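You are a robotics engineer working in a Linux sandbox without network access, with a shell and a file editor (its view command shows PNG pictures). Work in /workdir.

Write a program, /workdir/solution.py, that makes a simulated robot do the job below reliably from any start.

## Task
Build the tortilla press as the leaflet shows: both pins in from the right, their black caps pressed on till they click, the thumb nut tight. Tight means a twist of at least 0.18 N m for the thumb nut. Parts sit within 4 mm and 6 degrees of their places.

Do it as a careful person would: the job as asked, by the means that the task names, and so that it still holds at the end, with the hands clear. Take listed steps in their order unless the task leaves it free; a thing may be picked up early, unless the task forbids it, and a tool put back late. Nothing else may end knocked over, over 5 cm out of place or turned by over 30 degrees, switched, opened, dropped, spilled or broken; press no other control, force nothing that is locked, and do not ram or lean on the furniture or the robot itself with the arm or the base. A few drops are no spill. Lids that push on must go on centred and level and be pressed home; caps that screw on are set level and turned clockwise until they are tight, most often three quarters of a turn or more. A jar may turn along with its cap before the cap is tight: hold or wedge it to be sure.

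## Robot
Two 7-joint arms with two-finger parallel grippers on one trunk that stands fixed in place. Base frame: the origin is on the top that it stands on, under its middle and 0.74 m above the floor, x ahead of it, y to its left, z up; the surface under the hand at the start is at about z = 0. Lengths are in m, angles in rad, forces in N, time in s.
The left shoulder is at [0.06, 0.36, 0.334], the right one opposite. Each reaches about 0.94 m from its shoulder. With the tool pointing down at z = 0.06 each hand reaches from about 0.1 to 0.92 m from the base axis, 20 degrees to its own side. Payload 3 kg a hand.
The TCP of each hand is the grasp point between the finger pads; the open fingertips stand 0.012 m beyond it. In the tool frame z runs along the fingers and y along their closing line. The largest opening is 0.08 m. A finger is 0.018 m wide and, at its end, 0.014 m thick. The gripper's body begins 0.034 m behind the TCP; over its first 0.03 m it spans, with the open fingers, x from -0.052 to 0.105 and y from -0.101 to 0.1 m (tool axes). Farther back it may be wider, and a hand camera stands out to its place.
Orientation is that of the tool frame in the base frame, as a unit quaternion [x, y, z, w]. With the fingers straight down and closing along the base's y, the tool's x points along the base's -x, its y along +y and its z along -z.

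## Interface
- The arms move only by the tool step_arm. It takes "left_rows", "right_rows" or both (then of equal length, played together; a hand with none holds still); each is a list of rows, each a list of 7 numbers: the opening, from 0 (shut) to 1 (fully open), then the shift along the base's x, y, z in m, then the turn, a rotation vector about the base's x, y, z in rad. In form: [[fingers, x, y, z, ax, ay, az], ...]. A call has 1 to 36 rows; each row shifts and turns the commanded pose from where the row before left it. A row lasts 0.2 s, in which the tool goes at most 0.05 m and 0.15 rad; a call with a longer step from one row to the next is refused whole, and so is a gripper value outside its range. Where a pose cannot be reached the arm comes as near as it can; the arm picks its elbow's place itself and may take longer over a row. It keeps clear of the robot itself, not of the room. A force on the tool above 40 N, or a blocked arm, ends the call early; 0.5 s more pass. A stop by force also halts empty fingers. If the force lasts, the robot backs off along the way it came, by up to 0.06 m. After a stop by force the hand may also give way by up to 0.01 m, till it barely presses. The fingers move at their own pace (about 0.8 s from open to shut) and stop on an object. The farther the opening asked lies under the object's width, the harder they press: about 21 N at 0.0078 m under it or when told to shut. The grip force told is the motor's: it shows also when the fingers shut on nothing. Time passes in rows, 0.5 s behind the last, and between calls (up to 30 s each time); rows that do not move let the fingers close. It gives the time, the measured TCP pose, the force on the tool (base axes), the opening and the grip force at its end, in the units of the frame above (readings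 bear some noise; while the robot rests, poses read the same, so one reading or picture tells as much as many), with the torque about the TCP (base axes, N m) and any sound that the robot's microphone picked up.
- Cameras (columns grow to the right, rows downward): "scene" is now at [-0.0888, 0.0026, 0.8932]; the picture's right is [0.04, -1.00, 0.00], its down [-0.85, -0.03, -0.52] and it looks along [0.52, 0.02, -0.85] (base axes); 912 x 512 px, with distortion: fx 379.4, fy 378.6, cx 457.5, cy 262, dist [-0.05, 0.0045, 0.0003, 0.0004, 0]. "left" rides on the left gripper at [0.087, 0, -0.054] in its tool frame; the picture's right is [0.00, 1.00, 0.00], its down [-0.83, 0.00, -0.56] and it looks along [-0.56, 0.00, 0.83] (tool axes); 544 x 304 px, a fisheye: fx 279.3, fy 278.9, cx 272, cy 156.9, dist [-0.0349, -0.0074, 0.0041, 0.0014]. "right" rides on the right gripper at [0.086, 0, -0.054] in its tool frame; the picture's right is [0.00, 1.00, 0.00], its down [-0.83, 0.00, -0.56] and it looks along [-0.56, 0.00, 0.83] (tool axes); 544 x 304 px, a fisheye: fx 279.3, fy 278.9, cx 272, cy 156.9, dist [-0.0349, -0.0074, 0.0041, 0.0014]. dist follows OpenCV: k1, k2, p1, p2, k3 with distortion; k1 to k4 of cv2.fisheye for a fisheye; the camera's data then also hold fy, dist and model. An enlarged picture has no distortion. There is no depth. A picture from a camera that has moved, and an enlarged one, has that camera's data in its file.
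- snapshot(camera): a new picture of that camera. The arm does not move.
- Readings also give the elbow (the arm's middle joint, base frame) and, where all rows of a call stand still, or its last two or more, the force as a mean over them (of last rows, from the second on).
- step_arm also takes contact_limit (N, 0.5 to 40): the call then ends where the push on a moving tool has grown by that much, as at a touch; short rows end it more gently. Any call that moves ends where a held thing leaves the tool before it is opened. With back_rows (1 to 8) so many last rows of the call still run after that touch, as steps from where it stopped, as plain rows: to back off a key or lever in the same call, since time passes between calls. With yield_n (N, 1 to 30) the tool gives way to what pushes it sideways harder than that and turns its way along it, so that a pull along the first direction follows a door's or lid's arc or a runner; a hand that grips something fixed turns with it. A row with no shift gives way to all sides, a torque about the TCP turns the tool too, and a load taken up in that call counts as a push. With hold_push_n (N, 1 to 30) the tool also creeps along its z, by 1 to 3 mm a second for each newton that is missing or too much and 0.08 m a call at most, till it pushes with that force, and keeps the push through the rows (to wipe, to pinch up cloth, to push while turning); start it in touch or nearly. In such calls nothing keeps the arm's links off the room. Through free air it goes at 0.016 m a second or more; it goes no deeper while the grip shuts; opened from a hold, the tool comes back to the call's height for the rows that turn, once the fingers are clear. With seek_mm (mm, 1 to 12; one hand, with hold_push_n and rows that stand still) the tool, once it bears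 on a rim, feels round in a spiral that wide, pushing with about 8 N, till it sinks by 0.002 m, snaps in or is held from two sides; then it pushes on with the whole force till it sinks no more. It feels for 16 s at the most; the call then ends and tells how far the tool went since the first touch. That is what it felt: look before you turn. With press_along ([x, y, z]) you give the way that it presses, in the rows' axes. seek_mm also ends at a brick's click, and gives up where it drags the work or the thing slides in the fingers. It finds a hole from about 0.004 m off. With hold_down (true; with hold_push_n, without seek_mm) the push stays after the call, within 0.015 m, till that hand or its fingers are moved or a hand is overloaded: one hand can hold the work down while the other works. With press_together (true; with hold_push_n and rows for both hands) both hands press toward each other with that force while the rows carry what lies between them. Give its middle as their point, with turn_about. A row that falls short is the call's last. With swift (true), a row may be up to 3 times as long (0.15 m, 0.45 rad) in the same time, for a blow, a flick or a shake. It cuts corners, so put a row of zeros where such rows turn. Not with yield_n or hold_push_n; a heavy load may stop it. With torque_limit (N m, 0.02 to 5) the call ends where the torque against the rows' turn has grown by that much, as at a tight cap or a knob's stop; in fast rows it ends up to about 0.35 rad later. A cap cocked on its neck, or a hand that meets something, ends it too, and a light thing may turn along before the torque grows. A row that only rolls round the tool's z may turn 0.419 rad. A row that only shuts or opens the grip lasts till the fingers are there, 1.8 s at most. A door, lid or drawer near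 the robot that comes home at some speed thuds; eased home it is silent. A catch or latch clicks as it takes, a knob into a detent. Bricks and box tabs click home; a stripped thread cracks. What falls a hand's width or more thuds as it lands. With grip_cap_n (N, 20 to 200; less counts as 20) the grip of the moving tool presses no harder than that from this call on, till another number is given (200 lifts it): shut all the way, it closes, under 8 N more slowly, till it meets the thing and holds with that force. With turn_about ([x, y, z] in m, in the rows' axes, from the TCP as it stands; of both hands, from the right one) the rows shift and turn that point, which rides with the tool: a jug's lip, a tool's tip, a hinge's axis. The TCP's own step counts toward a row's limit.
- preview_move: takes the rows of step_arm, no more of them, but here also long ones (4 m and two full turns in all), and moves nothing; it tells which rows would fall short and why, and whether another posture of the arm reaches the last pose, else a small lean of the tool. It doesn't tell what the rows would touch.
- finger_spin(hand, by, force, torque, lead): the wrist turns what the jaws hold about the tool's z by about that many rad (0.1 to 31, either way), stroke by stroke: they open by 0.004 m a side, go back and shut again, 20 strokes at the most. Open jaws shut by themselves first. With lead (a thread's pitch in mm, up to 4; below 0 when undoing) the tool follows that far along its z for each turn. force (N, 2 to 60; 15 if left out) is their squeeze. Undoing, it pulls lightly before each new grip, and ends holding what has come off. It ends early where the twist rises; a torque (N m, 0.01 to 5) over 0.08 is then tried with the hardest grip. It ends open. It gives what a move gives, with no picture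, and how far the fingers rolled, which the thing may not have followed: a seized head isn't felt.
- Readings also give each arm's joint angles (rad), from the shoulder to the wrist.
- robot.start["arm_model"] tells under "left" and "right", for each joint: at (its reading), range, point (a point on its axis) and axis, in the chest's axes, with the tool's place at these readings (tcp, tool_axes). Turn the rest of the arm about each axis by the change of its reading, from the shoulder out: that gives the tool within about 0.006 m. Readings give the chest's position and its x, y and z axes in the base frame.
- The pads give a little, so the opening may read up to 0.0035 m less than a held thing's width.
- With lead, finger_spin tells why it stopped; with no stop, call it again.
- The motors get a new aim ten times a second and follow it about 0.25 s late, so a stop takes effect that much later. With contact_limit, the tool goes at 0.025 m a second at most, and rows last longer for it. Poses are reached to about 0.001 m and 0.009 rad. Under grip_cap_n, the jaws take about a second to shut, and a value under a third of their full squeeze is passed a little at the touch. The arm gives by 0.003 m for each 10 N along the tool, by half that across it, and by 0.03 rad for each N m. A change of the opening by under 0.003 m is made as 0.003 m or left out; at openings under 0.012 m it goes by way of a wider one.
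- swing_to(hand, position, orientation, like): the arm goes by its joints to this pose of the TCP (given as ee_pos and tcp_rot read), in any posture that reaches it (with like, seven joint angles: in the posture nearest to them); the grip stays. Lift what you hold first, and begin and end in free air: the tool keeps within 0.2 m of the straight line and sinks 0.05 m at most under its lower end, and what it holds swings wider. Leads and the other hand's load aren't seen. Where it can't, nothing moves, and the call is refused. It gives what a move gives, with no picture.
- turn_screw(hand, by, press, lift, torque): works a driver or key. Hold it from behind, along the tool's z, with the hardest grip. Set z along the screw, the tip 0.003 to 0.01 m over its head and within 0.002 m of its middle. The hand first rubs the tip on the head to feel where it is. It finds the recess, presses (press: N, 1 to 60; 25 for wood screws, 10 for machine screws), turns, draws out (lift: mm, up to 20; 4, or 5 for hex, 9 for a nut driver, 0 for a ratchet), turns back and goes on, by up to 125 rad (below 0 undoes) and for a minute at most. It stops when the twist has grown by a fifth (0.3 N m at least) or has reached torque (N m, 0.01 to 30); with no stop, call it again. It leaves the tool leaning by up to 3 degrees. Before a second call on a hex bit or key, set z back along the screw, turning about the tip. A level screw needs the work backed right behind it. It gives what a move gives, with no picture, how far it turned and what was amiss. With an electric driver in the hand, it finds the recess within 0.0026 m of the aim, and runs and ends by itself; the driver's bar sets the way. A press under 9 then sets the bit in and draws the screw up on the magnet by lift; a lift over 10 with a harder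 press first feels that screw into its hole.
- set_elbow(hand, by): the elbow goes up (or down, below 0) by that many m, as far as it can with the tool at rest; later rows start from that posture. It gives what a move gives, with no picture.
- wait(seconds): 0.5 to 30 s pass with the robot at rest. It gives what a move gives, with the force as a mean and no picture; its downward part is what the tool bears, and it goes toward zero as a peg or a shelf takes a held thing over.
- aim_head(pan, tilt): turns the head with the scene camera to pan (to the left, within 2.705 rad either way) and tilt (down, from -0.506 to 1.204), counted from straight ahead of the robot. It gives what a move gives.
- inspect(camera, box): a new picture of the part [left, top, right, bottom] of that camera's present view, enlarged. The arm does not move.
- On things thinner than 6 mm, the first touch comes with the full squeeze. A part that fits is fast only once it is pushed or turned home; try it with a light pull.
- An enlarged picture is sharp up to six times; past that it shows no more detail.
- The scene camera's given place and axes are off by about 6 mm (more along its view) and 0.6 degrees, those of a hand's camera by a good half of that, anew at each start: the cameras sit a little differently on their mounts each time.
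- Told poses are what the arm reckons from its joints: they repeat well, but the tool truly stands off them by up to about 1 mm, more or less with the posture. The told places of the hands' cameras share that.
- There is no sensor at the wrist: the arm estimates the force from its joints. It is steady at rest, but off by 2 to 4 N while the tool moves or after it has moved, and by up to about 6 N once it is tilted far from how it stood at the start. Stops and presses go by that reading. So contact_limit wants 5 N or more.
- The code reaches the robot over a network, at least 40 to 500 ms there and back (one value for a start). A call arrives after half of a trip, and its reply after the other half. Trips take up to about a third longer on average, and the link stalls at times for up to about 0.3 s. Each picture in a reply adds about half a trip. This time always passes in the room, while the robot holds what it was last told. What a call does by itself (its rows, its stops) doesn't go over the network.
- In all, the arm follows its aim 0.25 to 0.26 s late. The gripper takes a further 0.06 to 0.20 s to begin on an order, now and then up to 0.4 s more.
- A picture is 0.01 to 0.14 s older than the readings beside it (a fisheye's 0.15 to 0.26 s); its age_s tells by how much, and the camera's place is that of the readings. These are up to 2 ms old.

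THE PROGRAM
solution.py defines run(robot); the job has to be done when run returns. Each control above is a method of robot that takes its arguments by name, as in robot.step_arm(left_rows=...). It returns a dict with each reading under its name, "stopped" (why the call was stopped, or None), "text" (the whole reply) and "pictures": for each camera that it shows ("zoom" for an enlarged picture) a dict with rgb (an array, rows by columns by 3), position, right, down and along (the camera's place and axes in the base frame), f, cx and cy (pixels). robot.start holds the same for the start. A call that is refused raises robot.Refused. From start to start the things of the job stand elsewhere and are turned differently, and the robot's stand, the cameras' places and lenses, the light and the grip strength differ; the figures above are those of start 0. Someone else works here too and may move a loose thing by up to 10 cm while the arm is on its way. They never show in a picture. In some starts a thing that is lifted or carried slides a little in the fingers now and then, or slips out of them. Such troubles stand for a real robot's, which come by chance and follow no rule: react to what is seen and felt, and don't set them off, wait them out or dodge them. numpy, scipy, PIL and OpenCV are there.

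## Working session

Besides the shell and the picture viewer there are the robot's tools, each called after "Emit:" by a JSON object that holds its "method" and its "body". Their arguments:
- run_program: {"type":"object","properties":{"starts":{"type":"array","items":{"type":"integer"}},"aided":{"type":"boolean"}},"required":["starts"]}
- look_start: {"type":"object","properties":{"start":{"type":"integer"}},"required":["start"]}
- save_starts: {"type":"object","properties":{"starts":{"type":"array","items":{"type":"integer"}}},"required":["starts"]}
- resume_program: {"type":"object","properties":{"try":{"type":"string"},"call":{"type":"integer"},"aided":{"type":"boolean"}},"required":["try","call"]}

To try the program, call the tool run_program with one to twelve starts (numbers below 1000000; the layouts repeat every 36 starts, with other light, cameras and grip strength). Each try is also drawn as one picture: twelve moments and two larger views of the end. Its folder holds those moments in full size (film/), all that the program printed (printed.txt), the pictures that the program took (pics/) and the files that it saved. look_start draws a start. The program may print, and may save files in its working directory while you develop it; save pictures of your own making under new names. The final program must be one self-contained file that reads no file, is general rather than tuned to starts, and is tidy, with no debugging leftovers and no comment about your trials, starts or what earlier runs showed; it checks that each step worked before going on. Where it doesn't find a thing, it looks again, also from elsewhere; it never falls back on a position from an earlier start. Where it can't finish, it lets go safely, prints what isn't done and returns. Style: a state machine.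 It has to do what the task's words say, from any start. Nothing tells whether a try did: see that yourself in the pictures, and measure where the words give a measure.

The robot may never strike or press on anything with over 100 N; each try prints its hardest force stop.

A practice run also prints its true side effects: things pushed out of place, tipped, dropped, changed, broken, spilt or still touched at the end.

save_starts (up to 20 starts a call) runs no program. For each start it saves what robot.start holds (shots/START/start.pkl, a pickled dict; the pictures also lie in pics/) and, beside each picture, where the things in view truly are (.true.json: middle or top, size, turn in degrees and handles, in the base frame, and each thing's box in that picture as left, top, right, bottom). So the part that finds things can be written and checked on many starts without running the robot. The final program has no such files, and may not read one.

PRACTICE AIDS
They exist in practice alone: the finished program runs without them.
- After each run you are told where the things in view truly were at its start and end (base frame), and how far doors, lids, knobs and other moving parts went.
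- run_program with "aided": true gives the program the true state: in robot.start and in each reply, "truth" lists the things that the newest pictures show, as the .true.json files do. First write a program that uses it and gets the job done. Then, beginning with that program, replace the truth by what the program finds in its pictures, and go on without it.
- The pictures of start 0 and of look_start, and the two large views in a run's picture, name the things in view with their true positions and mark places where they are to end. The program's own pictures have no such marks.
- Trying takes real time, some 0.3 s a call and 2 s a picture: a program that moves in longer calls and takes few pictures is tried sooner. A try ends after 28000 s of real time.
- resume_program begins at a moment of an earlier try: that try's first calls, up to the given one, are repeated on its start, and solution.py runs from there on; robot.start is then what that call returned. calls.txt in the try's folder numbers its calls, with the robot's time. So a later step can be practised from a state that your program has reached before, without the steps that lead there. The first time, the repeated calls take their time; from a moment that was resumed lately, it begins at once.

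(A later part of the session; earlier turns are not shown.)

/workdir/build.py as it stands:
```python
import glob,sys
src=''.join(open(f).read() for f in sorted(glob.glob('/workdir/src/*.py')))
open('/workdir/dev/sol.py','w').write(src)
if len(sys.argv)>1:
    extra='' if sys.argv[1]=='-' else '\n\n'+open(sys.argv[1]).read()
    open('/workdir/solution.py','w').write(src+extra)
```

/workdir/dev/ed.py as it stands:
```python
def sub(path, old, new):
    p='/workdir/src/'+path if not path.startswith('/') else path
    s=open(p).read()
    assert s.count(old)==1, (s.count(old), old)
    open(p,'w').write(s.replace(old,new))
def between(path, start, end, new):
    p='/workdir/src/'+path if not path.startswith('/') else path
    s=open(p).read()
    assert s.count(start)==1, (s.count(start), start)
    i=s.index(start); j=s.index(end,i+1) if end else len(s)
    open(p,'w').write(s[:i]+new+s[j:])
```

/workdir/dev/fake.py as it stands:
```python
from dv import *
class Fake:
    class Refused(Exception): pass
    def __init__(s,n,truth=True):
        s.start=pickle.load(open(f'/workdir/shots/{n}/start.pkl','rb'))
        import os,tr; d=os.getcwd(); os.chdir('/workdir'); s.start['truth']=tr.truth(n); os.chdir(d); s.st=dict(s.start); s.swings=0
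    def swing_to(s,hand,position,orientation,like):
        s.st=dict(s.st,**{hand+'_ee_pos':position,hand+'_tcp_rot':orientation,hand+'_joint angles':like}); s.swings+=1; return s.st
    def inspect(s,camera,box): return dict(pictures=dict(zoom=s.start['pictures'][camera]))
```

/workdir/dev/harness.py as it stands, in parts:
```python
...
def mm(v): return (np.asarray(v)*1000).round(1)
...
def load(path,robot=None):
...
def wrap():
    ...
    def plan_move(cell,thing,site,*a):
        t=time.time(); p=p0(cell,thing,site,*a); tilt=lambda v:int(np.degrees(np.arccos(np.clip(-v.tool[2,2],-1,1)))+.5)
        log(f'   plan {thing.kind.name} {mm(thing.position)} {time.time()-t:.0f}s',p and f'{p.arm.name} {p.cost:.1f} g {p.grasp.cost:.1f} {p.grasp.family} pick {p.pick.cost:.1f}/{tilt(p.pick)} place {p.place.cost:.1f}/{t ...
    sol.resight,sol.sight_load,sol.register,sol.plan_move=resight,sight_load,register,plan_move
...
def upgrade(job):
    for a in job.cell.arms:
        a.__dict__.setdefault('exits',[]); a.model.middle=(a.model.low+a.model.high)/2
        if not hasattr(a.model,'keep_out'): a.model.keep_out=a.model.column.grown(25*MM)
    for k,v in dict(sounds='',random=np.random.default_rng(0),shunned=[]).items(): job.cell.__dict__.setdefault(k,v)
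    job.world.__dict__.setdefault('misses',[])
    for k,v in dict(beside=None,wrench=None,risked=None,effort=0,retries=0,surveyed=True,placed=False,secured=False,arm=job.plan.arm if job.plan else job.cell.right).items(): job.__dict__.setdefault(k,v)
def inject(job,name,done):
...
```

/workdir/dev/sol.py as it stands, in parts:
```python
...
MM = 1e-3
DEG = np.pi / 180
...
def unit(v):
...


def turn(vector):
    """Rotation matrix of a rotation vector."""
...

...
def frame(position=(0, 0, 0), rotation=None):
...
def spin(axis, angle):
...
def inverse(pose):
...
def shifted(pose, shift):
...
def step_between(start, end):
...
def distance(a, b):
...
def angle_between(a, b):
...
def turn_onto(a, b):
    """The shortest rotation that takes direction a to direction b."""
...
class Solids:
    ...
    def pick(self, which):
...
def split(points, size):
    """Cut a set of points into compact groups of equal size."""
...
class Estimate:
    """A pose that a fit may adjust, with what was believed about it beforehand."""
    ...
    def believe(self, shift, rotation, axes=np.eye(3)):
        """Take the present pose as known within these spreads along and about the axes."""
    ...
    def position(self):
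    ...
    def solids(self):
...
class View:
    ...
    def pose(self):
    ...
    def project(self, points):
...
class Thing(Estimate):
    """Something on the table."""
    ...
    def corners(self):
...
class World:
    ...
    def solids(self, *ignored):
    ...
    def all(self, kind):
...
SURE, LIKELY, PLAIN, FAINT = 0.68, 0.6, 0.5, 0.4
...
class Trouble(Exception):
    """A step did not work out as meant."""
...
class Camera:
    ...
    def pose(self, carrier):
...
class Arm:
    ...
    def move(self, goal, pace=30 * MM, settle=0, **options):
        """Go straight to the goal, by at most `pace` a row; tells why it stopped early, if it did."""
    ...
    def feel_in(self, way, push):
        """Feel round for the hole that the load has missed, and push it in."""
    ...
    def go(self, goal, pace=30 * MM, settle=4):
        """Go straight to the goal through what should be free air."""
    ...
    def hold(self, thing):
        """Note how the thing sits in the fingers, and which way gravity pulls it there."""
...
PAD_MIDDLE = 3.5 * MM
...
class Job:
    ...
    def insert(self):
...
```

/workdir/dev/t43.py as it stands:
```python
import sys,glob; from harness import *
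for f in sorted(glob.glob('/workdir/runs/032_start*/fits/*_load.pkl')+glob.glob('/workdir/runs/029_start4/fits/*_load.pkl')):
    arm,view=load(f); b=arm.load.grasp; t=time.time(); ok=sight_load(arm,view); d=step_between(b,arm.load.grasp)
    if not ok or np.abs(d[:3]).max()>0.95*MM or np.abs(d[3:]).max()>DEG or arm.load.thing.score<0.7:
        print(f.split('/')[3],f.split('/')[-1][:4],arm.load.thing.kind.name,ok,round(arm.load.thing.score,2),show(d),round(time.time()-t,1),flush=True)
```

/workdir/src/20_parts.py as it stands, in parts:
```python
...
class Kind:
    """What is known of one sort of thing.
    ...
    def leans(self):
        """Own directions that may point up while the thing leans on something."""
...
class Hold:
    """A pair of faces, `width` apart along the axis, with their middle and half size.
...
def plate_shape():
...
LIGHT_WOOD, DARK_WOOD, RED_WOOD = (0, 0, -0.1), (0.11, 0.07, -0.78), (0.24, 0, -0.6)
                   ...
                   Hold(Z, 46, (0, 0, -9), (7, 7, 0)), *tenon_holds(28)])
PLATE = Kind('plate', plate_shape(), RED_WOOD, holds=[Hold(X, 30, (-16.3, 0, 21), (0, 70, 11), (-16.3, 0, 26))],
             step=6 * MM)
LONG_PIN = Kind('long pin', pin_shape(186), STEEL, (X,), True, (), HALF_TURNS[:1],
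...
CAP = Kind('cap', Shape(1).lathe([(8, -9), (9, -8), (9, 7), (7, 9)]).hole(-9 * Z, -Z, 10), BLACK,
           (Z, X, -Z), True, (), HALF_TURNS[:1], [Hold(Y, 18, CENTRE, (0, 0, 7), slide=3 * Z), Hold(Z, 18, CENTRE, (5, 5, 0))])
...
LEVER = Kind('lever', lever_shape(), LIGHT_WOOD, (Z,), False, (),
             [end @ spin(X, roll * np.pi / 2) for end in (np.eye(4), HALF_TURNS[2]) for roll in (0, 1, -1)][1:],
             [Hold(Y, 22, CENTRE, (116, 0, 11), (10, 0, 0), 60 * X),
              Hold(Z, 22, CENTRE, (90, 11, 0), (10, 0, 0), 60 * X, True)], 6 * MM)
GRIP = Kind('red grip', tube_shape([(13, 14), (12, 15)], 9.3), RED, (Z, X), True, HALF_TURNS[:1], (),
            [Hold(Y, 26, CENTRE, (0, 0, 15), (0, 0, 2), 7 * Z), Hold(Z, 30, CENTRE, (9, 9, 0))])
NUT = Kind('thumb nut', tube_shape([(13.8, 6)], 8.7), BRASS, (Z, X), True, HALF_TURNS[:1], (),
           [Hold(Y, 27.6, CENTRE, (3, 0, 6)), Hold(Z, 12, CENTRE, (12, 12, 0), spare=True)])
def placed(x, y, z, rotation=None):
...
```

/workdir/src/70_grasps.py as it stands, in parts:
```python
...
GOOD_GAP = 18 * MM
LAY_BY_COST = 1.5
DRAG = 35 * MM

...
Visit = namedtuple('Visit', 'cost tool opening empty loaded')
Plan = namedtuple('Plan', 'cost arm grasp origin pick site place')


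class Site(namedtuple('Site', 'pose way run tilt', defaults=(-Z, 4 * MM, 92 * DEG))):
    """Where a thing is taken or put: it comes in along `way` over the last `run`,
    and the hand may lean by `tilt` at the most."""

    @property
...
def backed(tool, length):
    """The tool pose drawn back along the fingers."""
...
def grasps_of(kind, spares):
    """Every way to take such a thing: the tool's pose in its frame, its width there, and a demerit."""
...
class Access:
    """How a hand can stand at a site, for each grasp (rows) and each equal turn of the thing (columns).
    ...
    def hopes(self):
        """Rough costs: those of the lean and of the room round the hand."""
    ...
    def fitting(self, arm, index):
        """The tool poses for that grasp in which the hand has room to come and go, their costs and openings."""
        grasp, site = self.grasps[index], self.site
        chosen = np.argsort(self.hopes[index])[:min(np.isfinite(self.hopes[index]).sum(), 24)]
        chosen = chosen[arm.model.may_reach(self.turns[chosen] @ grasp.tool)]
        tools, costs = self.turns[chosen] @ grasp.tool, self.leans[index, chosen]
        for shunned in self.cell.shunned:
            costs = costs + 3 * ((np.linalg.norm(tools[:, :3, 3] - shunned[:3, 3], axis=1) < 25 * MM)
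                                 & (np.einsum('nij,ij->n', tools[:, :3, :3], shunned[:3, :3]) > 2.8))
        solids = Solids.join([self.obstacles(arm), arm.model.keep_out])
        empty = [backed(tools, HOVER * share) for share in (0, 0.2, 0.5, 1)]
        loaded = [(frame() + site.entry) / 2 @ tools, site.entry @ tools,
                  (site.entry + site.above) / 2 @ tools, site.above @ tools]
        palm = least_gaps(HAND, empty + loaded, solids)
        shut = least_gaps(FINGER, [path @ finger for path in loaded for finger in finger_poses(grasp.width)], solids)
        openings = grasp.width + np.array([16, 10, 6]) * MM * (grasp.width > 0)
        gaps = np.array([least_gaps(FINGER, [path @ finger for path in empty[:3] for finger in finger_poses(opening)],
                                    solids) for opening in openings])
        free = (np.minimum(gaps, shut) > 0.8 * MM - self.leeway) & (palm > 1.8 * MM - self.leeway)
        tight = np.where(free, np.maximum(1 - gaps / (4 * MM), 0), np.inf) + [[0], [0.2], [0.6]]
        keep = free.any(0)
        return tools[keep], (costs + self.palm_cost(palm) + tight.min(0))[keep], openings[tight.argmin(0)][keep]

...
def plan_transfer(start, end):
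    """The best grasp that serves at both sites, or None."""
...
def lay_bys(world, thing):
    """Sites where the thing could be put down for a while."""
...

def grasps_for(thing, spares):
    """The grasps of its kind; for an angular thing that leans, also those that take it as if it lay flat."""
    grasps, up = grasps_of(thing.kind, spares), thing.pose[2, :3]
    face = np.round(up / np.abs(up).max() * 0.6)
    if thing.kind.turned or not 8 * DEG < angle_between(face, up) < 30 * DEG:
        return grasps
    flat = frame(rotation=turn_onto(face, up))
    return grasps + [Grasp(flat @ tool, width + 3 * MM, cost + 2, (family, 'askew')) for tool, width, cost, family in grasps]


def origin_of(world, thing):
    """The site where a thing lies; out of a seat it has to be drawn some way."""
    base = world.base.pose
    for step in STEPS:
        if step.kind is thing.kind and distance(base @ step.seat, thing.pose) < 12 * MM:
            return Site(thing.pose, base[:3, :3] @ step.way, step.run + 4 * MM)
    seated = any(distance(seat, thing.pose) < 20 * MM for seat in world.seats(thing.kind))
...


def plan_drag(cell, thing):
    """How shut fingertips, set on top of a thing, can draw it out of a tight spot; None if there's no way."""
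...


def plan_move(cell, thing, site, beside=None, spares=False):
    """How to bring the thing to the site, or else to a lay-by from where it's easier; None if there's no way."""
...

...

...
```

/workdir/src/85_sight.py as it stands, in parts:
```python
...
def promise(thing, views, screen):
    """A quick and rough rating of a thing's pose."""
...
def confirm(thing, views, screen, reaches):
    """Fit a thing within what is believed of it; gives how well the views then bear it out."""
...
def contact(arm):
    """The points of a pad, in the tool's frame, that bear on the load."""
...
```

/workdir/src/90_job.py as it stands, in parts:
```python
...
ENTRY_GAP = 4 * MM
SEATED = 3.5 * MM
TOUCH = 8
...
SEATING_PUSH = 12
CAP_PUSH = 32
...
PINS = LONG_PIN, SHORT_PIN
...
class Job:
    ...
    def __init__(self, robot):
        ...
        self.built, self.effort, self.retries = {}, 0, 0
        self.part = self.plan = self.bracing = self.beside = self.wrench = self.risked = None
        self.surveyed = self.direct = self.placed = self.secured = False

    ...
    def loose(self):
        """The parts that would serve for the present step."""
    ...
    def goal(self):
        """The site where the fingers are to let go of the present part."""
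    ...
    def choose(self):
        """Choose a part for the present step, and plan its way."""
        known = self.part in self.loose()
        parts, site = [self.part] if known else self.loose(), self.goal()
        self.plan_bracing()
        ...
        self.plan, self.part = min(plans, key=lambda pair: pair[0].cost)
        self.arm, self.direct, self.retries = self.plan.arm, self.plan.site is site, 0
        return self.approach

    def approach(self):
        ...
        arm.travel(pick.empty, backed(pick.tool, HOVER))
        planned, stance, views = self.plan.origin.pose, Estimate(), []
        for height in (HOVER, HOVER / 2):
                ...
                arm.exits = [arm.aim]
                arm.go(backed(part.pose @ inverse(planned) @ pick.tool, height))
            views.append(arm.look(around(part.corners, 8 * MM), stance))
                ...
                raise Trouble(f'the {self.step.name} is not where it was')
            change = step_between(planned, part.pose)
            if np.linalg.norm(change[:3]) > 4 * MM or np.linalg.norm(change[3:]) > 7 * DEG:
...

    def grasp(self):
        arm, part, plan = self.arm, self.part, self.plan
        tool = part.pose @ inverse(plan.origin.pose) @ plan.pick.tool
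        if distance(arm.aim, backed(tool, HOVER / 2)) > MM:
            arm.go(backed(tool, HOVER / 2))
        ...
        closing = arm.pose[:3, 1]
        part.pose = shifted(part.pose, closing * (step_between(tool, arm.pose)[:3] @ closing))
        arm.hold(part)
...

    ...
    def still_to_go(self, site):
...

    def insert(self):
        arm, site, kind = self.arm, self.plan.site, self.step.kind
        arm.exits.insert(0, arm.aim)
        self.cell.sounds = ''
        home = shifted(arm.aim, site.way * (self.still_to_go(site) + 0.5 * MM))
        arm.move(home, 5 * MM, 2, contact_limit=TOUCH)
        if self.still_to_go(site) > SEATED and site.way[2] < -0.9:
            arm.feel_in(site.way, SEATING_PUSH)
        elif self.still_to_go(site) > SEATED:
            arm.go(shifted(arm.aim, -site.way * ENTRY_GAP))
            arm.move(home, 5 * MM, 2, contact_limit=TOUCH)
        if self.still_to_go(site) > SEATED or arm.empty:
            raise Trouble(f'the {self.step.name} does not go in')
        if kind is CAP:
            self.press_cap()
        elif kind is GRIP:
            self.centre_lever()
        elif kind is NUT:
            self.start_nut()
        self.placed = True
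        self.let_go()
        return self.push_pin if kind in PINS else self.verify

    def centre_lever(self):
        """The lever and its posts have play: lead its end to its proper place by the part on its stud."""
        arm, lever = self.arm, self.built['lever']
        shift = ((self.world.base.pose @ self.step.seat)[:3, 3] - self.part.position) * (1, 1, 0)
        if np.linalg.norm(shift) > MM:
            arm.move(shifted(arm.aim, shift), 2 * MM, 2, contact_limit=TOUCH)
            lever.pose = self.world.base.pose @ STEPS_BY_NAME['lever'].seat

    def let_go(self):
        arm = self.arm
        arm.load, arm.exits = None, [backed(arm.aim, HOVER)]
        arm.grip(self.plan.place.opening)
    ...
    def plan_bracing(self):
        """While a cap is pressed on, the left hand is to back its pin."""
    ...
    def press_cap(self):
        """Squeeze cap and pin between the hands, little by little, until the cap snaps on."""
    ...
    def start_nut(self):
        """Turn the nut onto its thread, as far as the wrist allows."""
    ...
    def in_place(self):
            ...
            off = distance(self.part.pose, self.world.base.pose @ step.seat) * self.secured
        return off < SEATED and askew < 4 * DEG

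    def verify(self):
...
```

```bash
cd /workdir && cat > /tmp/e.py <<'E'
import sys; sys.path.insert(0,'/workdir/dev')
from ed import *
between('85_sight.py','def sight_load(','def witness','''def girth(thing, view):
    """The length of a thing's outline in the view."""
    return cv2.arcLength(cv2.convexHull(np.clip(view.project(thing.corners), 0, view.size).astype(np.float32)), True)


def sight_load(arm, view):
    """Bring up to date how the load sits in the fingers; tells whether the view shows it there.
    It is taken to have stayed put, or else to have pitched and slid down, and only then to have slid otherwise."""
    (thing, grasp, down), tool = arm.load, arm.pose
    screen, pivot = arm.cell.world.solids(thing), np.r_[contact(arm), [PAD_MIDDLE * Z]].mean(0)
    pitch = max(4 * MM / thing.kind.radius, 2.5 * DEG)
    pitches = np.arange(-int(35 * DEG / pitch), 35 * DEG / pitch) * pitch

    def fitted(guess, way, along, across):
        axes = tool[:3, :3] @ turn_onto(Z, way)
        guess.believe(np.array([across, 0.3, along]) * MM, np.array([0.4, 1.5 * along, 0.6]) * DEG, axes)
        confirm(guess, [view], screen, [3, 2, 1.5, 1, 0.7, 0.5][2 * (along < 1):])
        shrinkage = min(girth(guess, view) / girth(thing, view), 1) ** 0.5
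        turned = np.linalg.norm(step_between(guess.pose, thing.pose)[3:])
        return guess.score * shrinkage - 0.17 * turned - 0.03 * (along + across), guess

    def likeliest(shifts):
        slips = [Thing(thing.kind, tool @ frame(pivot, turn(Y * pitch)) @ frame(shift * MM - pivot) @ grasp)
                 for shift in shifts for pitch in pitches]
        slips.sort(key=lambda slip: promise(slip, [view], screen) * girth(slip, view) ** 0.5)
        return [Thing(thing.kind, thing.pose), *slips[-4:]]

    fits = [fitted(Thing(thing.kind, thing.pose), Z, 0.25, 0.25)]
    if fits[0][1].score < 0.85:
        for way in np.unique(unit(np.array([down, -tool[2, :3]]) * (1, 0, 1)).round(1), axis=0):
            fits += [fitted(guess, unit(way), 2, 0.2) for guess in likeliest(np.arange(-6, 31, 3)[:, None] * way)]
    if max(guess.score for _, guess in fits) < LIKELY:
        fits += [fitted(guess, Z, 2, 2) for guess in likeliest(np.mgrid[-9:10:3, 0:1, -6:10:3].reshape(3, -1).T)]
    best = max(fits, key=lambda pair: pair[0])[1]
    if best.score > FAINT:
        thing.pose, thing.score = best.pose, best.score
        arm.hold(thing)
    return best.score > FAINT


''')
E
python3 /tmp/e.py; python3 build.py; cd dev; sed -i 's/ or arm.load.thing.score<0.7/ or arm.load.thing.score<0.56/' t43.py; python3 t43.py
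```

```text
029_start4 0107 short post True 0.78 [-0.  -0.6 21.1] [ 0.4 -4.  -0.7] 1.7
029_start4 0108 short post True 0.77 [-0.  -0.6 21.1] [ 0.4 -4.  -0.7] 1.5
029_start4 0109 short post True 0.78 [-0.  -0.6 21.1] [ 0.4 -4.  -0.7] 1.6
032_start0 0371 dowel True 0.76 [-1.  -0.2  3.3] [ -0.  -12.2  -0.1] 0.4
032_start0 0494 cap True 0.85 [ 0.4 -0.4 -1.3] [-0.  17.6  0. ] 0.4
032_start0 0503 cap True 0.88 [-2.9 -0.3  2.8] [ 0.  12.5 -0. ] 0.7
032_start13 0328 block True 0.54 [ 0. -0. -0.] [ 0.  -0.1  0. ] 5.2
032_start13 0331 block True 0.53 [ 0.1 -0.  -0.1] [-0.   0.   0.1] 4.4
032_start4 0132 short post True 0.91 [-0.  -0.5 13.3] [ 0.3 -0.9 -0.3] 1.1
032_start4 0289 dowel True 0.79 [ 2.  -0.4 -1.9] [-0.2  0.9  0. ] 0.5
032_start4 0588 thumb nut True 0.92 [ 0.  -0.   4.5] [ 0.  -0.9  0. ] 0.4
032_start8 0192 plate True 0.53 [ 4.1 -0.2 -5. ] [ 1.1  7.6 -0.3] 6.2
032_start8 0193 plate True 0.53 [ 4.1 -0.2 -4.9] [ 1.1  7.6 -0.3] 7.9
032_start8 0197 plate True 0.5 [ 3.7  0.1 -4.8] [ 0.9  7.9 -0.3] 5.3
```

```bash
cd /workdir && cat > /tmp/e.py <<'E'
import sys; sys.path.insert(0,'/workdir/dev')
from ed import *
sub('85_sight.py','''        turned = np.linalg.norm(step_between(guess.pose, thing.pose)[3:])
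        return guess.score * shrinkage - 0.17 * turned - 0.03 * (along + across), guess
''','''        slid, turned = np.linalg.norm(step_between(guess.pose, thing.pose).reshape(2, 3), axis=1)
        return guess.score * shrinkage - min(15 * slid, 0.06) - 0.17 * turned - 0.02 * (along + across), guess
''')
# ---- askew origins
sub('70_grasps.py','''Plan = namedtuple('Plan', 'cost arm grasp origin pick site place')


class Site(namedtuple('Site', 'pose way run tilt', defaults=(-Z, 4 * MM, 92 * DEG))):
    """Where a thing is taken or put: it comes in along `way` over the last `run`,
    and the hand may lean by `tilt` at the most."""
''','''Plan = namedtuple('Plan', 'cost arm grasp origin pick site place')


class Site(namedtuple('Site', 'pose way run tilt askew', defaults=(-Z, 4 * MM, 92 * DEG, 0.0))):
    """Where a thing is taken or put: it comes in along `way` over the last `run`, and the hand may lean by `tilt`
    at the most. A thing that lies `askew` to that pose by some angle is turned into it by the closing fingers."""
''')
sub('70_grasps.py','''        openings = grasp.width + np.array([16, 10, 6]) * MM * (grasp.width > 0)
''','''        openings = grasp.width + (np.array([16, 10, 6]) + 15 * site.askew) * MM * (grasp.width > 0)
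''')
between('70_grasps.py','def grasps_for(','def origin_of','')
sub('70_grasps.py','''def plan_drag(''','''def skewed_origins(world, thing):
    """Sites at which the closing fingers would turn the thing: laid flat if it leans, tipped if it's small."""
    origin, kind, up = origin_of(world, thing), thing.kind, thing.pose[2, :3]
    face = np.round(up / np.abs(up).max() * 0.6)
    if not kind.turned and 8 * DEG < angle_between(face, up) < 30 * DEG:
        yield origin._replace(pose=thing.pose @ frame(rotation=turn_onto(face, up)), askew=angle_between(face, up))
    if kind.radius < 35 * MM and origin == Site(origin.pose):
        top = frame(thing.position + Z * max(thing.corners[:, 2].max() - thing.position[2] - 5 * MM, 0))
        for angle, heading in itertools.product(np.array([14, 28]) * DEG, np.arange(0, 360, 45) * DEG):
            tipping = top @ spin(turn(Z * heading) @ X, angle) @ inverse(top)
            yield origin._replace(pose=tipping @ thing.pose, askew=angle)


def plan_drag(''')
between('70_grasps.py','def plan_move(',None,'''def plan_from(cell, thing, origin, site, beside, spares):
    """How to bring the thing to the site, or else to a lay-by from where it's easier; None if there's no way."""
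    grasps = grasps_of(thing.kind, spares)
    demerits = np.array([grasp.cost for grasp in grasps])
    start, end = Access(cell, thing, origin, grasps), Access(cell, thing, site, grasps, beside)
    best = plan_transfer(start, end)
    if best and best.cost < 3 * LAY_BY_COST or np.isinf(start.hopes).all():
        return best

    def hope(stop):
        return sum((demerits + stop.leans.min(1) + access.hopes.min(1)).min() for access in (start, end))

    stops = [Access(cell, thing, lay_by, grasps) for lay_by in lay_bys(cell.world, thing)]
    found = 0
    for stop in sorted(stops, key=hope):
        if found > 3 or hope(stop) + LAY_BY_COST >= (best.cost if best else np.inf):
            break
        first = plan_transfer(start, stop)
        second = first and plan_transfer(stop, end)
        if first:
            cost = max(first.cost, second.cost) + 0.3 * min(first.cost, second.cost) if second else first.cost + DEAD_END
            plan = first._replace(cost=cost + LAY_BY_COST)
            best, found = min(best or plan, plan, key=lambda p: p.cost), found + bool(second)
    return best


def plan_move(cell, thing, site, beside=None):
    """The best way to bring the thing to the site, with unusual grasps only where the usual ones won't do."""
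    origin, best = origin_of(cell.world, thing), None
    options = [(origin, False), (origin, True), *((skewed, False) for skewed in skewed_origins(cell.world, thing))]
    for start, spares in options:
        if best and best.cost < (FAIR_COST if start.askew else DEAD_END):
            break
        if plan := plan_from(cell, thing, start, site, beside, spares):
            plan = plan._replace(cost=plan.cost + 4 * start.askew)
            best = min(best or plan, plan, key=lambda p: p.cost)
    return best
''')
sub('70_grasps.py','''LAY_BY_COST = 1.5
''','''LAY_BY_COST, FAIR_COST, DEAD_END = 1.5, 12, 50
''')
sub('70_grasps.py',"and origin == Site(origin.pose):","and origin.run < 5 * MM:")
sub('70_grasps.py',"        if best and best.cost < (FAIR_COST if start.askew else DEAD_END):\n","        if best and best.cost < FAIR_COST:\n")
sub('20_parts.py','''PLATE = Kind('plate', plate_shape(), RED_WOOD, holds=[Hold(X, 30, (-16.3, 0, 21), (0, 70, 11), (-16.3, 0, 26))],
             step=6 * MM)''','''PLATE = Kind('plate', plate_shape(), RED_WOOD, step=6 * MM,
             holds=[Hold(X, 30, (-16.3, 0, 21), (0, 70, 11), (-16.3, 0, 26)),
                    Hold(X, 30, (-16.3, 0, 21), (0, 70, 11), (-16.3, 0, 23), 36 * Y, True)])''')
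# ---- job
sub('90_job.py','''        self.part = self.plan = self.bracing = self.beside = self.wrench = self.risked = None
''','''        self.part = self.plan = self.seen = self.bracing = self.beside = self.wrench = self.risked = None
''')
sub('90_job.py','''        self.arm, self.direct, self.retries = self.plan.arm, self.plan.site is site, 0
''','''        self.arm, self.seen, self.direct, self.retries = self.plan.arm, self.part.pose, self.plan.site is site, 0
''')
sub('90_job.py',"planned, stance, views = self.plan.origin.pose, Estimate(), []","stance, views = Estimate(), []")
sub('90_job.py',"arm.go(backed(part.pose @ inverse(planned) @ pick.tool, height))","arm.go(backed(part.pose @ inverse(self.seen) @ pick.tool, height))")
sub('90_job.py',"change = step_between(planned, part.pose)","change = step_between(self.seen, part.pose)")
sub('90_job.py','''        tool = part.pose @ inverse(plan.origin.pose) @ plan.pick.tool
''','''        change = part.pose @ inverse(self.seen)
        tool = change @ plan.pick.tool
''')
sub('90_job.py',"part.pose = shifted(part.pose, closing * (","part.pose = shifted(change @ plan.origin.pose, closing * (")
between('90_job.py','    def insert(self):','    def centre_lever','''    def insert(self):
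        arm, site, kind = self.arm, self.plan.site, self.step.kind
        arm.exits.insert(0, arm.aim)
        self.cell.sounds = ''
        home = shifted(arm.aim, site.way * (self.still_to_go(site) + 0.5 * MM))
        if kind is PLATE:
            self.lead_plate()
        arm.move(home, 5 * MM, 2, contact_limit=CAP_PUSH / 2 if kind is CAP else TOUCH)
        if self.still_to_go(site) > SEATED and kind in (*PINS, CAP):
            arm.go(shifted(arm.aim, -site.way * ENTRY_GAP))
            arm.move(home, 5 * MM, 2, contact_limit=CAP_PUSH / 2 if kind is CAP else TOUCH)
        elif self.still_to_go(site) > SEATED and kind not in (PLATE, LEVER):
            arm.feel_in(site.way, SEATING_PUSH)
        if self.still_to_go(site) > SEATED or arm.empty:
            raise Trouble(f'the {self.step.name} does not go in')
        if kind is CAP:
            self.press_cap()
        elif kind is GRIP:
            self.centre_lever()
        elif kind is NUT:
            self.start_nut()
        self.placed = True
        self.let_go()
        return self.push_pin if kind in PINS else self.verify

    def lead_plate(self):
        """Ease the plate's tongue in between the short posts: one edge first, then the other beside it."""
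        arm, underside = self.arm, self.part.pose @ placed(0, 0, -10)
        tool = inverse(underside) @ arm.aim
        for y, z, roll in ((2.5, 1, 0), (2.5, -4.5, 5), (-1.2, -4.5, 5), (-1.2, -11, 0)):
            if arm.move(underside @ placed(-2.5, y, z, turn(X * roll * DEG)) @ tool, 3 * MM, 1, contact_limit=TOUCH):
                raise Trouble('the plate catches on a post')

''')
sub('90_job.py',"        return off < SEATED and askew < 4 * DEG\n","        return off < SEATED and askew < 4 * DEG if step.kind is not PLATE else off + 0.04 * askew < 2.6 * MM\n")
E
python3 /tmp/e.py; python3 build.py; grep -h "confirm plate" runs/032_start{0,4,13}/log.txt | cut -c1-110 | head -12; cat dev/t33.py; cat > dev/t45.py <<'E'
import sys,glob; from harness import *
import harness; harness.wrap()
for a in sys.argv[1:]:
    r,n=a.split('/'); f=glob.glob(f'/workdir/runs/{r.replace("_","_start")}/ck/{int(n):04}_choose.pkl')[0]
    job,name=load(f); upgrade(job); print(job.choose().__name__)
E
cd dev; python3 t45.py 032_14/177
```

```text
   confirm plate 0.77 0.85/0.46/1.0 0.82/0.29/0.3 off [-0.8 -0.5 -0.3] [0.  0.1 0. ]
   confirm plate 0.75 0.87/0.76/0.4 0.76/0.27/0.8 off [ 0.  -0.7  0.7] [-0.2 -0.7 -0. ]
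   confirm plate 0.82 0.89/0.68/0.5 0.73/0.27/0.7 off [ 0.2 -0.7  0.7] [-0.2 -0.7 -0. ]
   confirm plate 0.74 0.82/0.56/0.8 0.79/0.27/0.9 off [ 0.1 -0.8 -0. ] [-0.1  0.1  0.1]
   confirm plate 0.63 0.87/0.45/0.4 0.76/0.27/0.8 off [ 0.1 -1.2 -1.1] [-0.2  0.2  0.1]
   confirm plate 0.73 0.84/0.48/0.5 0.81/0.28/0.8 off [ 0.4 -1.1 -0.7] [-0.5  0.2  0.1]
   confirm plate 0.68 0.84/0.42/0.7 0.78/0.28/0.9 off [-0.  -1.  -0.1] [-0.2  0.1  0.1]
   confirm plate 0.80 0.92/0.79/0.3 0.78/0.26/0.6 off [-0.1 -0.8  0. ] [0.5 0.  0.1]
   confirm plate 0.76 0.87/0.55/0.3 0.57/0.26/0.3 off [-0.1  0.1  0.6] [ 0.1 -0.2  0.1]
   confirm plate 0.76 0.84/0.57/0.6 0.75/0.32/0.5 off [ 0.  -0.6 -0.9] [-0.3  0.1  0.2]
   confirm plate 0.79 0.79/0.63/1.0 0.81/0.42/0.2 off [-0.5 -0.1 -0.2] [-0.1  0.  -0.1]
   confirm plate 0.67 0.77/0.47/0.4 0.78/0.29/0.7 off [ 0.  -0.1 -0.5] [-0.1 -0.  -0.2]
"""planning bench on stored worlds"""
from data import *
from fake import Fake
import sol
tilt=lambda v:int(np.degrees(np.arccos(np.clip(-v.tool[2,2],-1,1))))
def sh(p): return p and f'{p.arm.name} {p.cost:.1f} g {p.grasp.cost:.1f} pick {p.pick.cost:.1f}/{tilt(p.pick)} place {p.place.cost:.1f}/{tilt(p.place)}'
for s in map(int,sys.argv[1:]):
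    job=Job(Fake(s)); cell=job.cell; w0=load_world(f'worlds/{s}.pkl'); w=job.world; w.room,w.things=w0.room,w0.things
    for a in cell.arms:
        a.cell.readings=dict(a.cell.readings,**{a.name+'_ee_pos':a.berth[:3,3],a.name+'_joint angles':a.berth_posture})
    T=time.time(); print('start',s)
    for th in w.things:
        if th.kind.holds: th.pose=w.at_rest(th,3*MM)
    for step in STEPS:
        if not job.loose(): print(step.name,'missing'); job.part=Thing(step.kind,np.eye(4)); w.things.append(job.part)
        else:
          for leg in range(4):
            t=time.time(); st=job.choose().__name__; th=job.part; p=job.plan if st=='approach' else None
            if not p or p.cost>4.5 or leg or not job.direct or time.time()-t>10: print(f' {step.name:11}',leg,(th.position*1000).round(),th.pose[:3,2].round(2),f'{time.time()-t:.1f}s',sh(p))
            if not p: r=plan_drag(cell,th); print('   drag',r and (r[0].name,round(r[1].cost,1),(r[2]*1e3).round()))
            if not p or job.direct: break
            th.pose=p.site.pose
        job.part.pose=w.base.pose@step.seat; job.tick_off()
    print(' total',round(time.time()-T))
   plan plate [499.1  26.6  42.1] 3s left 3.6 g 2.2 (1, -1, 40, 1) pick 0.6/40 place 0.8/40 
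approach
```

```bash
cd /workdir/dev && (timeout 560 python3 t33.py 6 > /tmp/o1 2>&1 & timeout 560 python3 t33.py 1 > /tmp/o2 2>&1; wait); cat /tmp/o1 /tmp/o2
```

```text
start 6
 right short post 0 [ 739. -193.   12.] [0.93 0.37 0.  ] 5.8s right 3.7 g 0.1 pick 0.2/0 place 0.3/0
 right short post 1 [500. -20.  44.] [ 0. -1.  0.] 1.3s right 2.0 g 0.5 pick 0.7/40 place 0.8/50
 cap of the long pin 0 [ 618. -207.   15.] [0. 0. 1.] 28.4s right 4.8 g 0.7 pick 0.3/0 place 0.5/0
 cap of the long pin 1 [430. -35.  61.] [0. 0. 1.] 2.6s right 2.8 g 0.8 pick 1.7/70 place 0.4/20
 left dowel  0 [367. 286.  24.] [ 0. -0.  1.] 145.2s left 2.0 g 0.7 pick 0.7/10 place 0.6/9
 right dowel 0 [209. 264.  18.] [ 0. -0.  1.] 152.0s right 7.7 g 1.1 pick 4.5/31 place 0.2/9
 total 368
start 1
 cap of the long pin 0 [ 677. -237.    9.] [ 1.   -0.06  0.  ] 15.9s right 1.2 g 0.6 pick 0.2/9 place 0.4/10
 pressure block 0 [398. 141.  12.] [-0.   -0.37  0.93] 6.7s None
   drag ('left', np.float64(0.4), array([34., -9.,  0.]))
 red grip    0 [205. 275.  15.] [-0. -0.  1.] 14.1s left 4.7 g 0.5 pick 3.3/59 place 1.0/59
 total 74
```

```bash
cd /workdir && cat > /tmp/e.py <<'E'
import sys; sys.path.insert(0,'/workdir/dev')
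from ed import *
between('90_job.py','''        known = self.part in self.loose()
''','''        self.arm, self.seen,''','''        known, site, plans = self.part in self.loose(), self.goal(), []
        parts = [self.part] if known else sorted(self.loose(), key=lambda part: distance(part.pose, site.pose))
        self.plan_bracing()
        for part in parts:
            if all(plan.cost > EASY_COST for plan, _ in plans) and (plan := plan_move(self.cell, part, site, self.beside)):
                plans.append((plan, part))
        if not plans:
            self.part = parts[0] if parts else None
            return self.drag if known else self.search
        self.plan, self.part = min(plans, key=lambda pair: pair[0].cost)
''')
sub('70_grasps.py',"LAY_BY_COST, FAIR_COST, DEAD_END = 1.5, 12, 50","LAY_BY_COST, EASY_COST, FAIR_COST, DEAD_END = 1.5, 4.5, 12, 50")
sub('70_grasps.py',"best.cost < 3 * LAY_BY_COST or","best.cost < EASY_COST or")
sub('/workdir/dev/harness.py',"dict(beside=None,","dict(seen=job.plan and job.plan.origin.pose,beside=None,")
sub('/workdir/dev/harness.py','''{"" if p.site is site else mm(p.site.pose[:3,3])}''','''{"askew" if p.origin.askew else ""} {"" if p.site is site else mm(p.site.pose[:3,3])}''')
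E
python3 /tmp/e.py; python3 cfg.py keep=1 maxt=5
```

```text
(no output)
```

Emit:
{"method": "run_program", "body": {"starts": [1,6,8,14,27,30]}}

```text
start 1: the program ran to its end; ended at 183 s after 200 calls; force stops 0; side effects: none; picture: runs/033_start1/film.png
truly, at the start (base frame, m): short post middle [0.65, -0.35, 0.029], turned 29.0 degrees; tall post middle [0.569, -0.213, 0.058], turned 92.0 degrees; short post middle [0.496, -0.138, 0.029], turned -46.0 degrees; tall post middle [0.566, -0.153, 0.058], turned 92.0 degrees; press plate middle [0.425, -0.311, 0.027], turned 174.0 degrees; dowel middle [0.372, 0.334, 0.024], turned -10.0 degrees; dowel middle [0.329, 0.187, 0.024], turned -31.0 degrees; pressure block middle [0.397, 0.14, 0.012], turned -179.0 degrees; press lever middle [0.5, 0.29, 0.038], turned 180.0 degrees; red grip middle [0.204, 0.272, 0.015], turned -132.0 degrees; long pin middle [0.62, 0.288, 0.022], turned 82.0 degrees; short pin middle [0.565, 0.256, 0.022], turned 88.0 degrees; thumb nut middle [0.34, 0.398, 0.012], turned 23.0 degrees; pin cap middle [0.632, -0.304, 0.015], turned -42.0 degrees; pin cap middle [0.677, -0.235, 0.009], turned -93.0 degrees; post board middle [0.49, -0.247, 0.013], turned 92.0 degrees
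truly, at the end (base frame, m): short post middle [0.65, -0.35, 0.029], turned 29.0 degrees; tall post middle [0.569, -0.213, 0.058], turned 92.0 degrees; short post middle [0.496, -0.138, 0.029], turned -46.0 degrees; tall post middle [0.566, -0.153, 0.058], turned 92.0 degrees; press plate middle [0.425, -0.311, 0.027], turned 174.0 degrees; dowel middle [0.372, 0.334, 0.024], turned -10.0 degrees; dowel middle [0.329, 0.187, 0.024], turned -31.0 degrees; pressure block middle [0.397, 0.14, 0.012], turned -179.0 degrees; press lever middle [0.5, 0.29, 0.038], turned 180.0 degrees; red grip middle [0.204, 0.272, 0.015], turned -132.0 degrees; long pin middle [0.62, 0.288, 0.022], turned 82.0 degrees; short pin middle [0.565, 0.256, 0.022], turned 88.0 degrees; thumb nut middle [0.34, 0.398, 0.012], turned 23.0 degrees; pin cap middle [0.632, -0.304, 0.015], turned -42.0 degrees; pin cap middle [0.677, -0.235, 0.009], turned -93.0 degrees; pin board middle [0.49, 0.284, 0.012], turned 90.0 degrees
Trouble: the boards with the parts are not to be seen
Trouble: the boards with the parts are not to be seen
Trouble: the boards with the parts are not to be seen
Trouble: the boards with the parts are not to be seen
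built 0

start 6: the program ran to its end; ended at 177 s after 200 calls; force stops 0; side effects: none; picture: runs/033_start6/film.png
truly, at the start (base frame, m): short post middle [0.729, -0.196, 0.012], turned -155.0 degrees; tall post middle [0.569, -0.206, 0.058], turned 93.0 degrees; short post middle [0.656, -0.038, 0.012], turned 77.0 degrees; tall post middle [0.566, -0.146, 0.058], turned 93.0 degrees; press plate middle [0.379, -0.307, 0.027], turned -79.0 degrees; dowel middle [0.21, 0.264, 0.018], turned 42.0 degrees; dowel middle [0.367, 0.285, 0.024], turned 14.0 degrees; pressure block middle [0.366, 0.147, 0.013], turned -179.0 degrees; press lever middle [0.5, 0.29, 0.038], turned -180.0 degrees; red grip middle [0.26, 0.283, 0.015], turned -82.0 degrees; long pin middle [0.62, 0.288, 0.022], turned 85.0 degrees; short pin middle [0.565, 0.256, 0.022], turned 89.0 degrees; thumb nut middle [0.33, 0.391, 0.012], turned 143.0 degrees; pin cap middle [0.618, -0.206, 0.015], turned 52.0 degrees; pin cap middle [0.635, -0.155, 0.015], turned 66.0 degrees; press base middle [0.48, 0.024, 0.016], turned 90.0 degrees
truly, at the end (base frame, m): short post middle [0.729, -0.196, 0.012], turned -155.0 degrees; tall post middle [0.569, -0.206, 0.058], turned 93.0 degrees; short post middle [0.656, -0.038, 0.012], turned 77.0 degrees; tall post middle [0.566, -0.146, 0.058], turned 93.0 degrees; press plate middle [0.379, -0.307, 0.027], turned -79.0 degrees; dowel middle [0.21, 0.264, 0.018], turned 42.0 degrees; dowel middle [0.367, 0.285, 0.024], turned 14.0 degrees; pressure block middle [0.366, 0.147, 0.013], turned -179.0 degrees; press lever middle [0.5, 0.29, 0.038], turned -180.0 degrees; red grip middle [0.26, 0.283, 0.015], turned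 -82.0 degrees; long pin middle [0.62, 0.288, 0.022], turned 85.0 degrees; short pin middle [0.565, 0.256, 0.022], turned 89.0 degrees; thumb nut middle [0.33, 0.391, 0.012], turned 143.0 degrees; pin cap middle [0.618, -0.206, 0.015], turned 52.0 degrees; pin cap middle [0.635, -0.155, 0.015], turned 66.0 degrees; pin board middle [0.49, 0.284, 0.012], turned 90.0 degrees
Trouble: the boards with the parts are not to be seen
Trouble: the boards with the parts are not to be seen
Trouble: the boards with the parts are not to be seen
Trouble: the boards with the parts are not to be seen
built 0

start 8: the program ran to its end; ended at 224 s after 200 calls; force stops 0; side effects: none; picture: runs/033_start8/film.png
truly, at the start (base frame, m): short post middle [0.72, -0.362, 0.012], turned 165.0 degrees; tall post middle [0.57, -0.196, 0.058], turned 90.0 degrees; short post middle [0.483, -0.14, 0.029], turned -160.0 degrees; tall post middle [0.57, -0.136, 0.058], turned 90.0 degrees; press plate middle [0.388, -0.316, 0.027], turned -42.0 degrees; dowel middle [0.398, 0.269, 0.024], turned 89.0 degrees; pressure block middle [0.435, 0.254, 0.013], turned 90.0 degrees; press lever middle [0.5, 0.29, 0.038], turned -180.0 degrees; red grip middle [0.408, 0.153, 0.021], turned 159.0 degrees; long pin middle [0.62, 0.288, 0.022], turned 67.0 degrees; short pin middle [0.565, 0.256, 0.022], turned 84.0 degrees; thumb nut middle [0.276, 0.442, 0.006], turned -45.0 degrees; pin cap middle [0.609, -0.303, 0.015], turned -142.0 degrees; pin cap middle [0.675, -0.195, 0.009], turned -99.0 degrees; post board middle [0.49, -0.226, 0.013], turned 90.0 degrees; pin board middle [0.49, 0.284, 0.012], turned 90.0 degrees
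truly, at the end (base frame, m): short post middle [0.72, -0.362, 0.012], turned 165.0 degrees; tall post middle [0.57, -0.196, 0.058], turned 90.0 degrees; short post middle [0.483, -0.14, 0.029], turned -160.0 degrees; tall post middle [0.57, -0.136, 0.058], turned 90.0 degrees; press plate middle [0.388, -0.316, 0.027], turned -42.0 degrees; dowel middle [0.398, 0.269, 0.024], turned 89.0 degrees; dowel middle [0.264, 0.271, 0.018], turned 121.0 degrees; pressure block middle [0.435, 0.254, 0.013], turned 90.0 degrees; press lever middle [0.5, 0.29, 0.038], turned -180.0 degrees; red grip middle [0.408, 0.153, 0.021], turned 159.0 degrees; long pin middle [0.62, 0.288, 0.022], turned 67.0 degrees; short pin middle [0.565, 0.256, 0.022], turned 84.0 degrees; thumb nut middle [0.276, 0.442, 0.006], turned -45.0 degrees; pin cap middle [0.609, -0.303, 0.015], turned -142.0 degrees; pin cap middle [0.675, -0.195, 0.009], turned -99.0 degrees; pin board middle [0.49, 0.284, 0.012], turned 90.0 degrees
Trouble: the boards with the parts are not to be seen
Trouble: the boards with the parts are not to be seen
Trouble: the boards with the parts are not to be seen
Trouble: the boards with the parts are not to be seen
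built 0

start 14: the program ran to its end; ended at 223 s after 200 calls; force stops 0; side effects: none; picture: runs/033_start14/film.png
truly, at the start (base frame, m): short post middle [0.537, -0.347, 0.029], turned 96.0 degrees; tall post middle [0.579, -0.193, 0.058], turned 96.0 degrees; short post middle [0.456, -0.107, 0.029], turned -111.0 degrees; tall post middle [0.573, -0.134, 0.058], turned 96.0 degrees; press plate middle [0.441, -0.237, 0.027], turned 96.0 degrees; dowel middle [0.333, 0.191, 0.024], turned 8.0 degrees; dowel middle [0.414, 0.174, 0.024], turned -143.0 degrees; pressure block middle [0.435, 0.254, 0.013], turned 90.0 degrees; press lever middle [0.5, 0.29, 0.038], turned -180.0 degrees; red grip middle [0.231, 0.3, 0.015], turned 73.0 degrees; long pin middle [0.62, 0.288, 0.022], turned 80.0 degrees; short pin middle [0.565, 0.256, 0.022], turned 87.0 degrees; thumb nut middle [0.372, 0.404, 0.012], turned 50.0 degrees; pin cap middle [0.611, -0.349, 0.015], turned -78.0 degrees; pin cap middle [0.659, -0.217, 0.015], turned -156.0 degrees; post board middle [0.502, -0.231, 0.013], turned 96.0 degrees
truly, at the end (base frame, m): short post middle [0.537, -0.347, 0.029], turned 96.0 degrees; tall post middle [0.579, -0.193, 0.058], turned 96.0 degrees; short post middle [0.456, -0.107, 0.029], turned -111.0 degrees; tall post middle [0.573, -0.134, 0.058], turned 96.0 degrees; press plate middle [0.441, -0.237, 0.027], turned 96.0 degrees; dowel middle [0.333, 0.191, 0.024], turned 8.0 degrees; dowel middle [0.414, 0.174, 0.024], turned -143.0 degrees; pressure block middle [0.435, 0.254, 0.013], turned 90.0 degrees; press lever middle [0.5, 0.29, 0.038], turned -180.0 degrees; red grip middle [0.231, 0.3, 0.015], turned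 73.0 degrees; long pin middle [0.62, 0.288, 0.022], turned 80.0 degrees; short pin middle [0.565, 0.256, 0.022], turned 87.0 degrees; thumb nut middle [0.372, 0.404, 0.012], turned 50.0 degrees; pin cap middle [0.611, -0.349, 0.015], turned -78.0 degrees; pin cap middle [0.659, -0.217, 0.015], turned -156.0 degrees; pin board middle [0.49, 0.284, 0.012], turned 90.0 degrees
Trouble: the boards with the parts are not to be seen
Trouble: the boards with the parts are not to be seen
Trouble: the boards with the parts are not to be seen
Trouble: the boards with the parts are not to be seen
built 0

start 27: the program ran to its end; ended at 157 s after 200 calls; force stops 0; side effects: none; picture: runs/033_start27/film.png
truly, at the start (base frame, m): short post middle [0.647, -0.347, 0.029], turned -87.0 degrees; tall post middle [0.582, -0.219, 0.058], turned 85.0 degrees; short post middle [0.649, -0.087, 0.023], turned -169.0 degrees; tall post middle [0.587, -0.159, 0.058], turned 85.0 degrees; press plate middle [0.407, -0.327, 0.027], turned -160.0 degrees; dowel middle [0.406, 0.163, 0.024], turned -136.0 degrees; dowel middle [0.3, 0.281, 0.018], turned 166.0 degrees; pressure block middle [0.234, 0.32, 0.007], turned 98.0 degrees; press lever middle [0.5, 0.29, 0.038], turned 180.0 degrees; red grip middle [0.436, 0.259, 0.021], turned 174.0 degrees; long pin middle [0.62, 0.288, 0.022], turned 66.0 degrees; short pin middle [0.565, 0.256, 0.022], turned 84.0 degrees; thumb nut middle [0.406, 0.445, 0.006], turned 117.0 degrees; pin cap middle [0.675, -0.311, 0.009], turned -96.0 degrees; pin cap middle [0.649, -0.228, 0.015], turned 144.0 degrees; pin board middle [0.49, 0.284, 0.012], turned 90.0 degrees
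truly, at the end (base frame, m): short post middle [0.647, -0.347, 0.029], turned -87.0 degrees; tall post middle [0.582, -0.219, 0.058], turned 85.0 degrees; short post middle [0.649, -0.087, 0.023], turned -169.0 degrees; tall post middle [0.587, -0.159, 0.058], turned 85.0 degrees; press plate middle [0.407, -0.327, 0.027], turned -160.0 degrees; dowel middle [0.406, 0.163, 0.024], turned -136.0 degrees; dowel middle [0.3, 0.281, 0.018], turned 166.0 degrees; pressure block middle [0.234, 0.32, 0.007], turned 98.0 degrees; press lever middle [0.5, 0.29, 0.038], turned 180.0 degrees; red grip middle [0.436, 0.259, 0.021], turned 174.0 degrees; long pin middle [0.62, 0.288, 0.022], turned 66.0 degrees; short pin middle [0.565, 0.256, 0.022], turned 84.0 degrees; thumb nut middle [0.406, 0.445, 0.006], turned 117.0 degrees; pin cap middle [0.675, -0.311, 0.009], turned -96.0 degrees; pin cap middle [0.649, -0.228, 0.015], turned 144.0 degrees; pin board middle [0.49, 0.284, 0.012], turned 90.0 degrees
Trouble: the boards with the parts are not to be seen
Trouble: the boards with the parts are not to be seen
Trouble: the boards with the parts are not to be seen
Trouble: the boards with the parts are not to be seen
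built 0

start 30: the program ran to its end; ended at 232 s after 200 calls; force stops 0; side effects: none; picture: runs/033_start30/film.png
truly, at the start (base frame, m): short post middle [0.631, -0.22, 0.029], turned 9.0 degrees; tall post middle [0.558, -0.191, 0.058], turned 90.0 degrees; short post middle [0.487, -0.365, 0.023], turned 34.0 degrees; tall post middle [0.558, -0.131, 0.058], turned 90.0 degrees; press plate middle [0.413, -0.168, 0.027], turned 81.0 degrees; dowel middle [0.317, 0.19, 0.018], turned -170.0 degrees; dowel middle [0.354, 0.163, 0.024], turned 119.0 degrees; pressure block middle [0.224, 0.349, 0.007], turned -109.0 degrees; press lever middle [0.479, 0.24, 0.038], turned 175.0 degrees; red grip middle [0.412, 0.146, 0.021], turned -151.0 degrees; long pin middle [0.62, 0.288, 0.022], turned 73.0 degrees; short pin middle [0.565, 0.256, 0.022], turned 86.0 degrees; thumb nut middle [0.371, 0.434, 0.009], turned -43.0 degrees; pin cap middle [0.597, -0.335, 0.015], turned 25.0 degrees; pin cap middle [0.603, -0.29, 0.015], turned -2.0 degrees; post board middle [0.478, -0.221, 0.013], turned 90.0 degrees
truly, at the end (base frame, m): short post middle [0.631, -0.22, 0.029], turned 9.0 degrees; tall post middle [0.558, -0.191, 0.058], turned 90.0 degrees; short post middle [0.487, -0.365, 0.023], turned 34.0 degrees; tall post middle [0.558, -0.131, 0.058], turned 90.0 degrees; press plate middle [0.413, -0.168, 0.027], turned 81.0 degrees; dowel middle [0.317, 0.19, 0.018], turned -170.0 degrees; dowel middle [0.354, 0.163, 0.024], turned 119.0 degrees; pressure block middle [0.224, 0.349, 0.007], turned -109.0 degrees; press lever middle [0.479, 0.24, 0.038], turned 175.0 degrees; red grip middle [0.412, 0.146, 0.021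], turned -151.0 degrees; long pin middle [0.62, 0.288, 0.022], turned 73.0 degrees; short pin middle [0.565, 0.256, 0.022], turned 86.0 degrees; thumb nut middle [0.371, 0.434, 0.009], turned -43.0 degrees; pin cap middle [0.597, -0.335, 0.015], turned 25.0 degrees; pin cap middle [0.603, -0.29, 0.015], turned -2.0 degrees; pin board middle [0.49, 0.284, 0.012], turned 90.0 degrees
Trouble: the boards with the parts are not to be seen
Trouble: the boards with the parts are not to be seen
Trouble: the boards with the parts are not to be seen
Trouble: the boards with the parts are not to be seen
built 0
```

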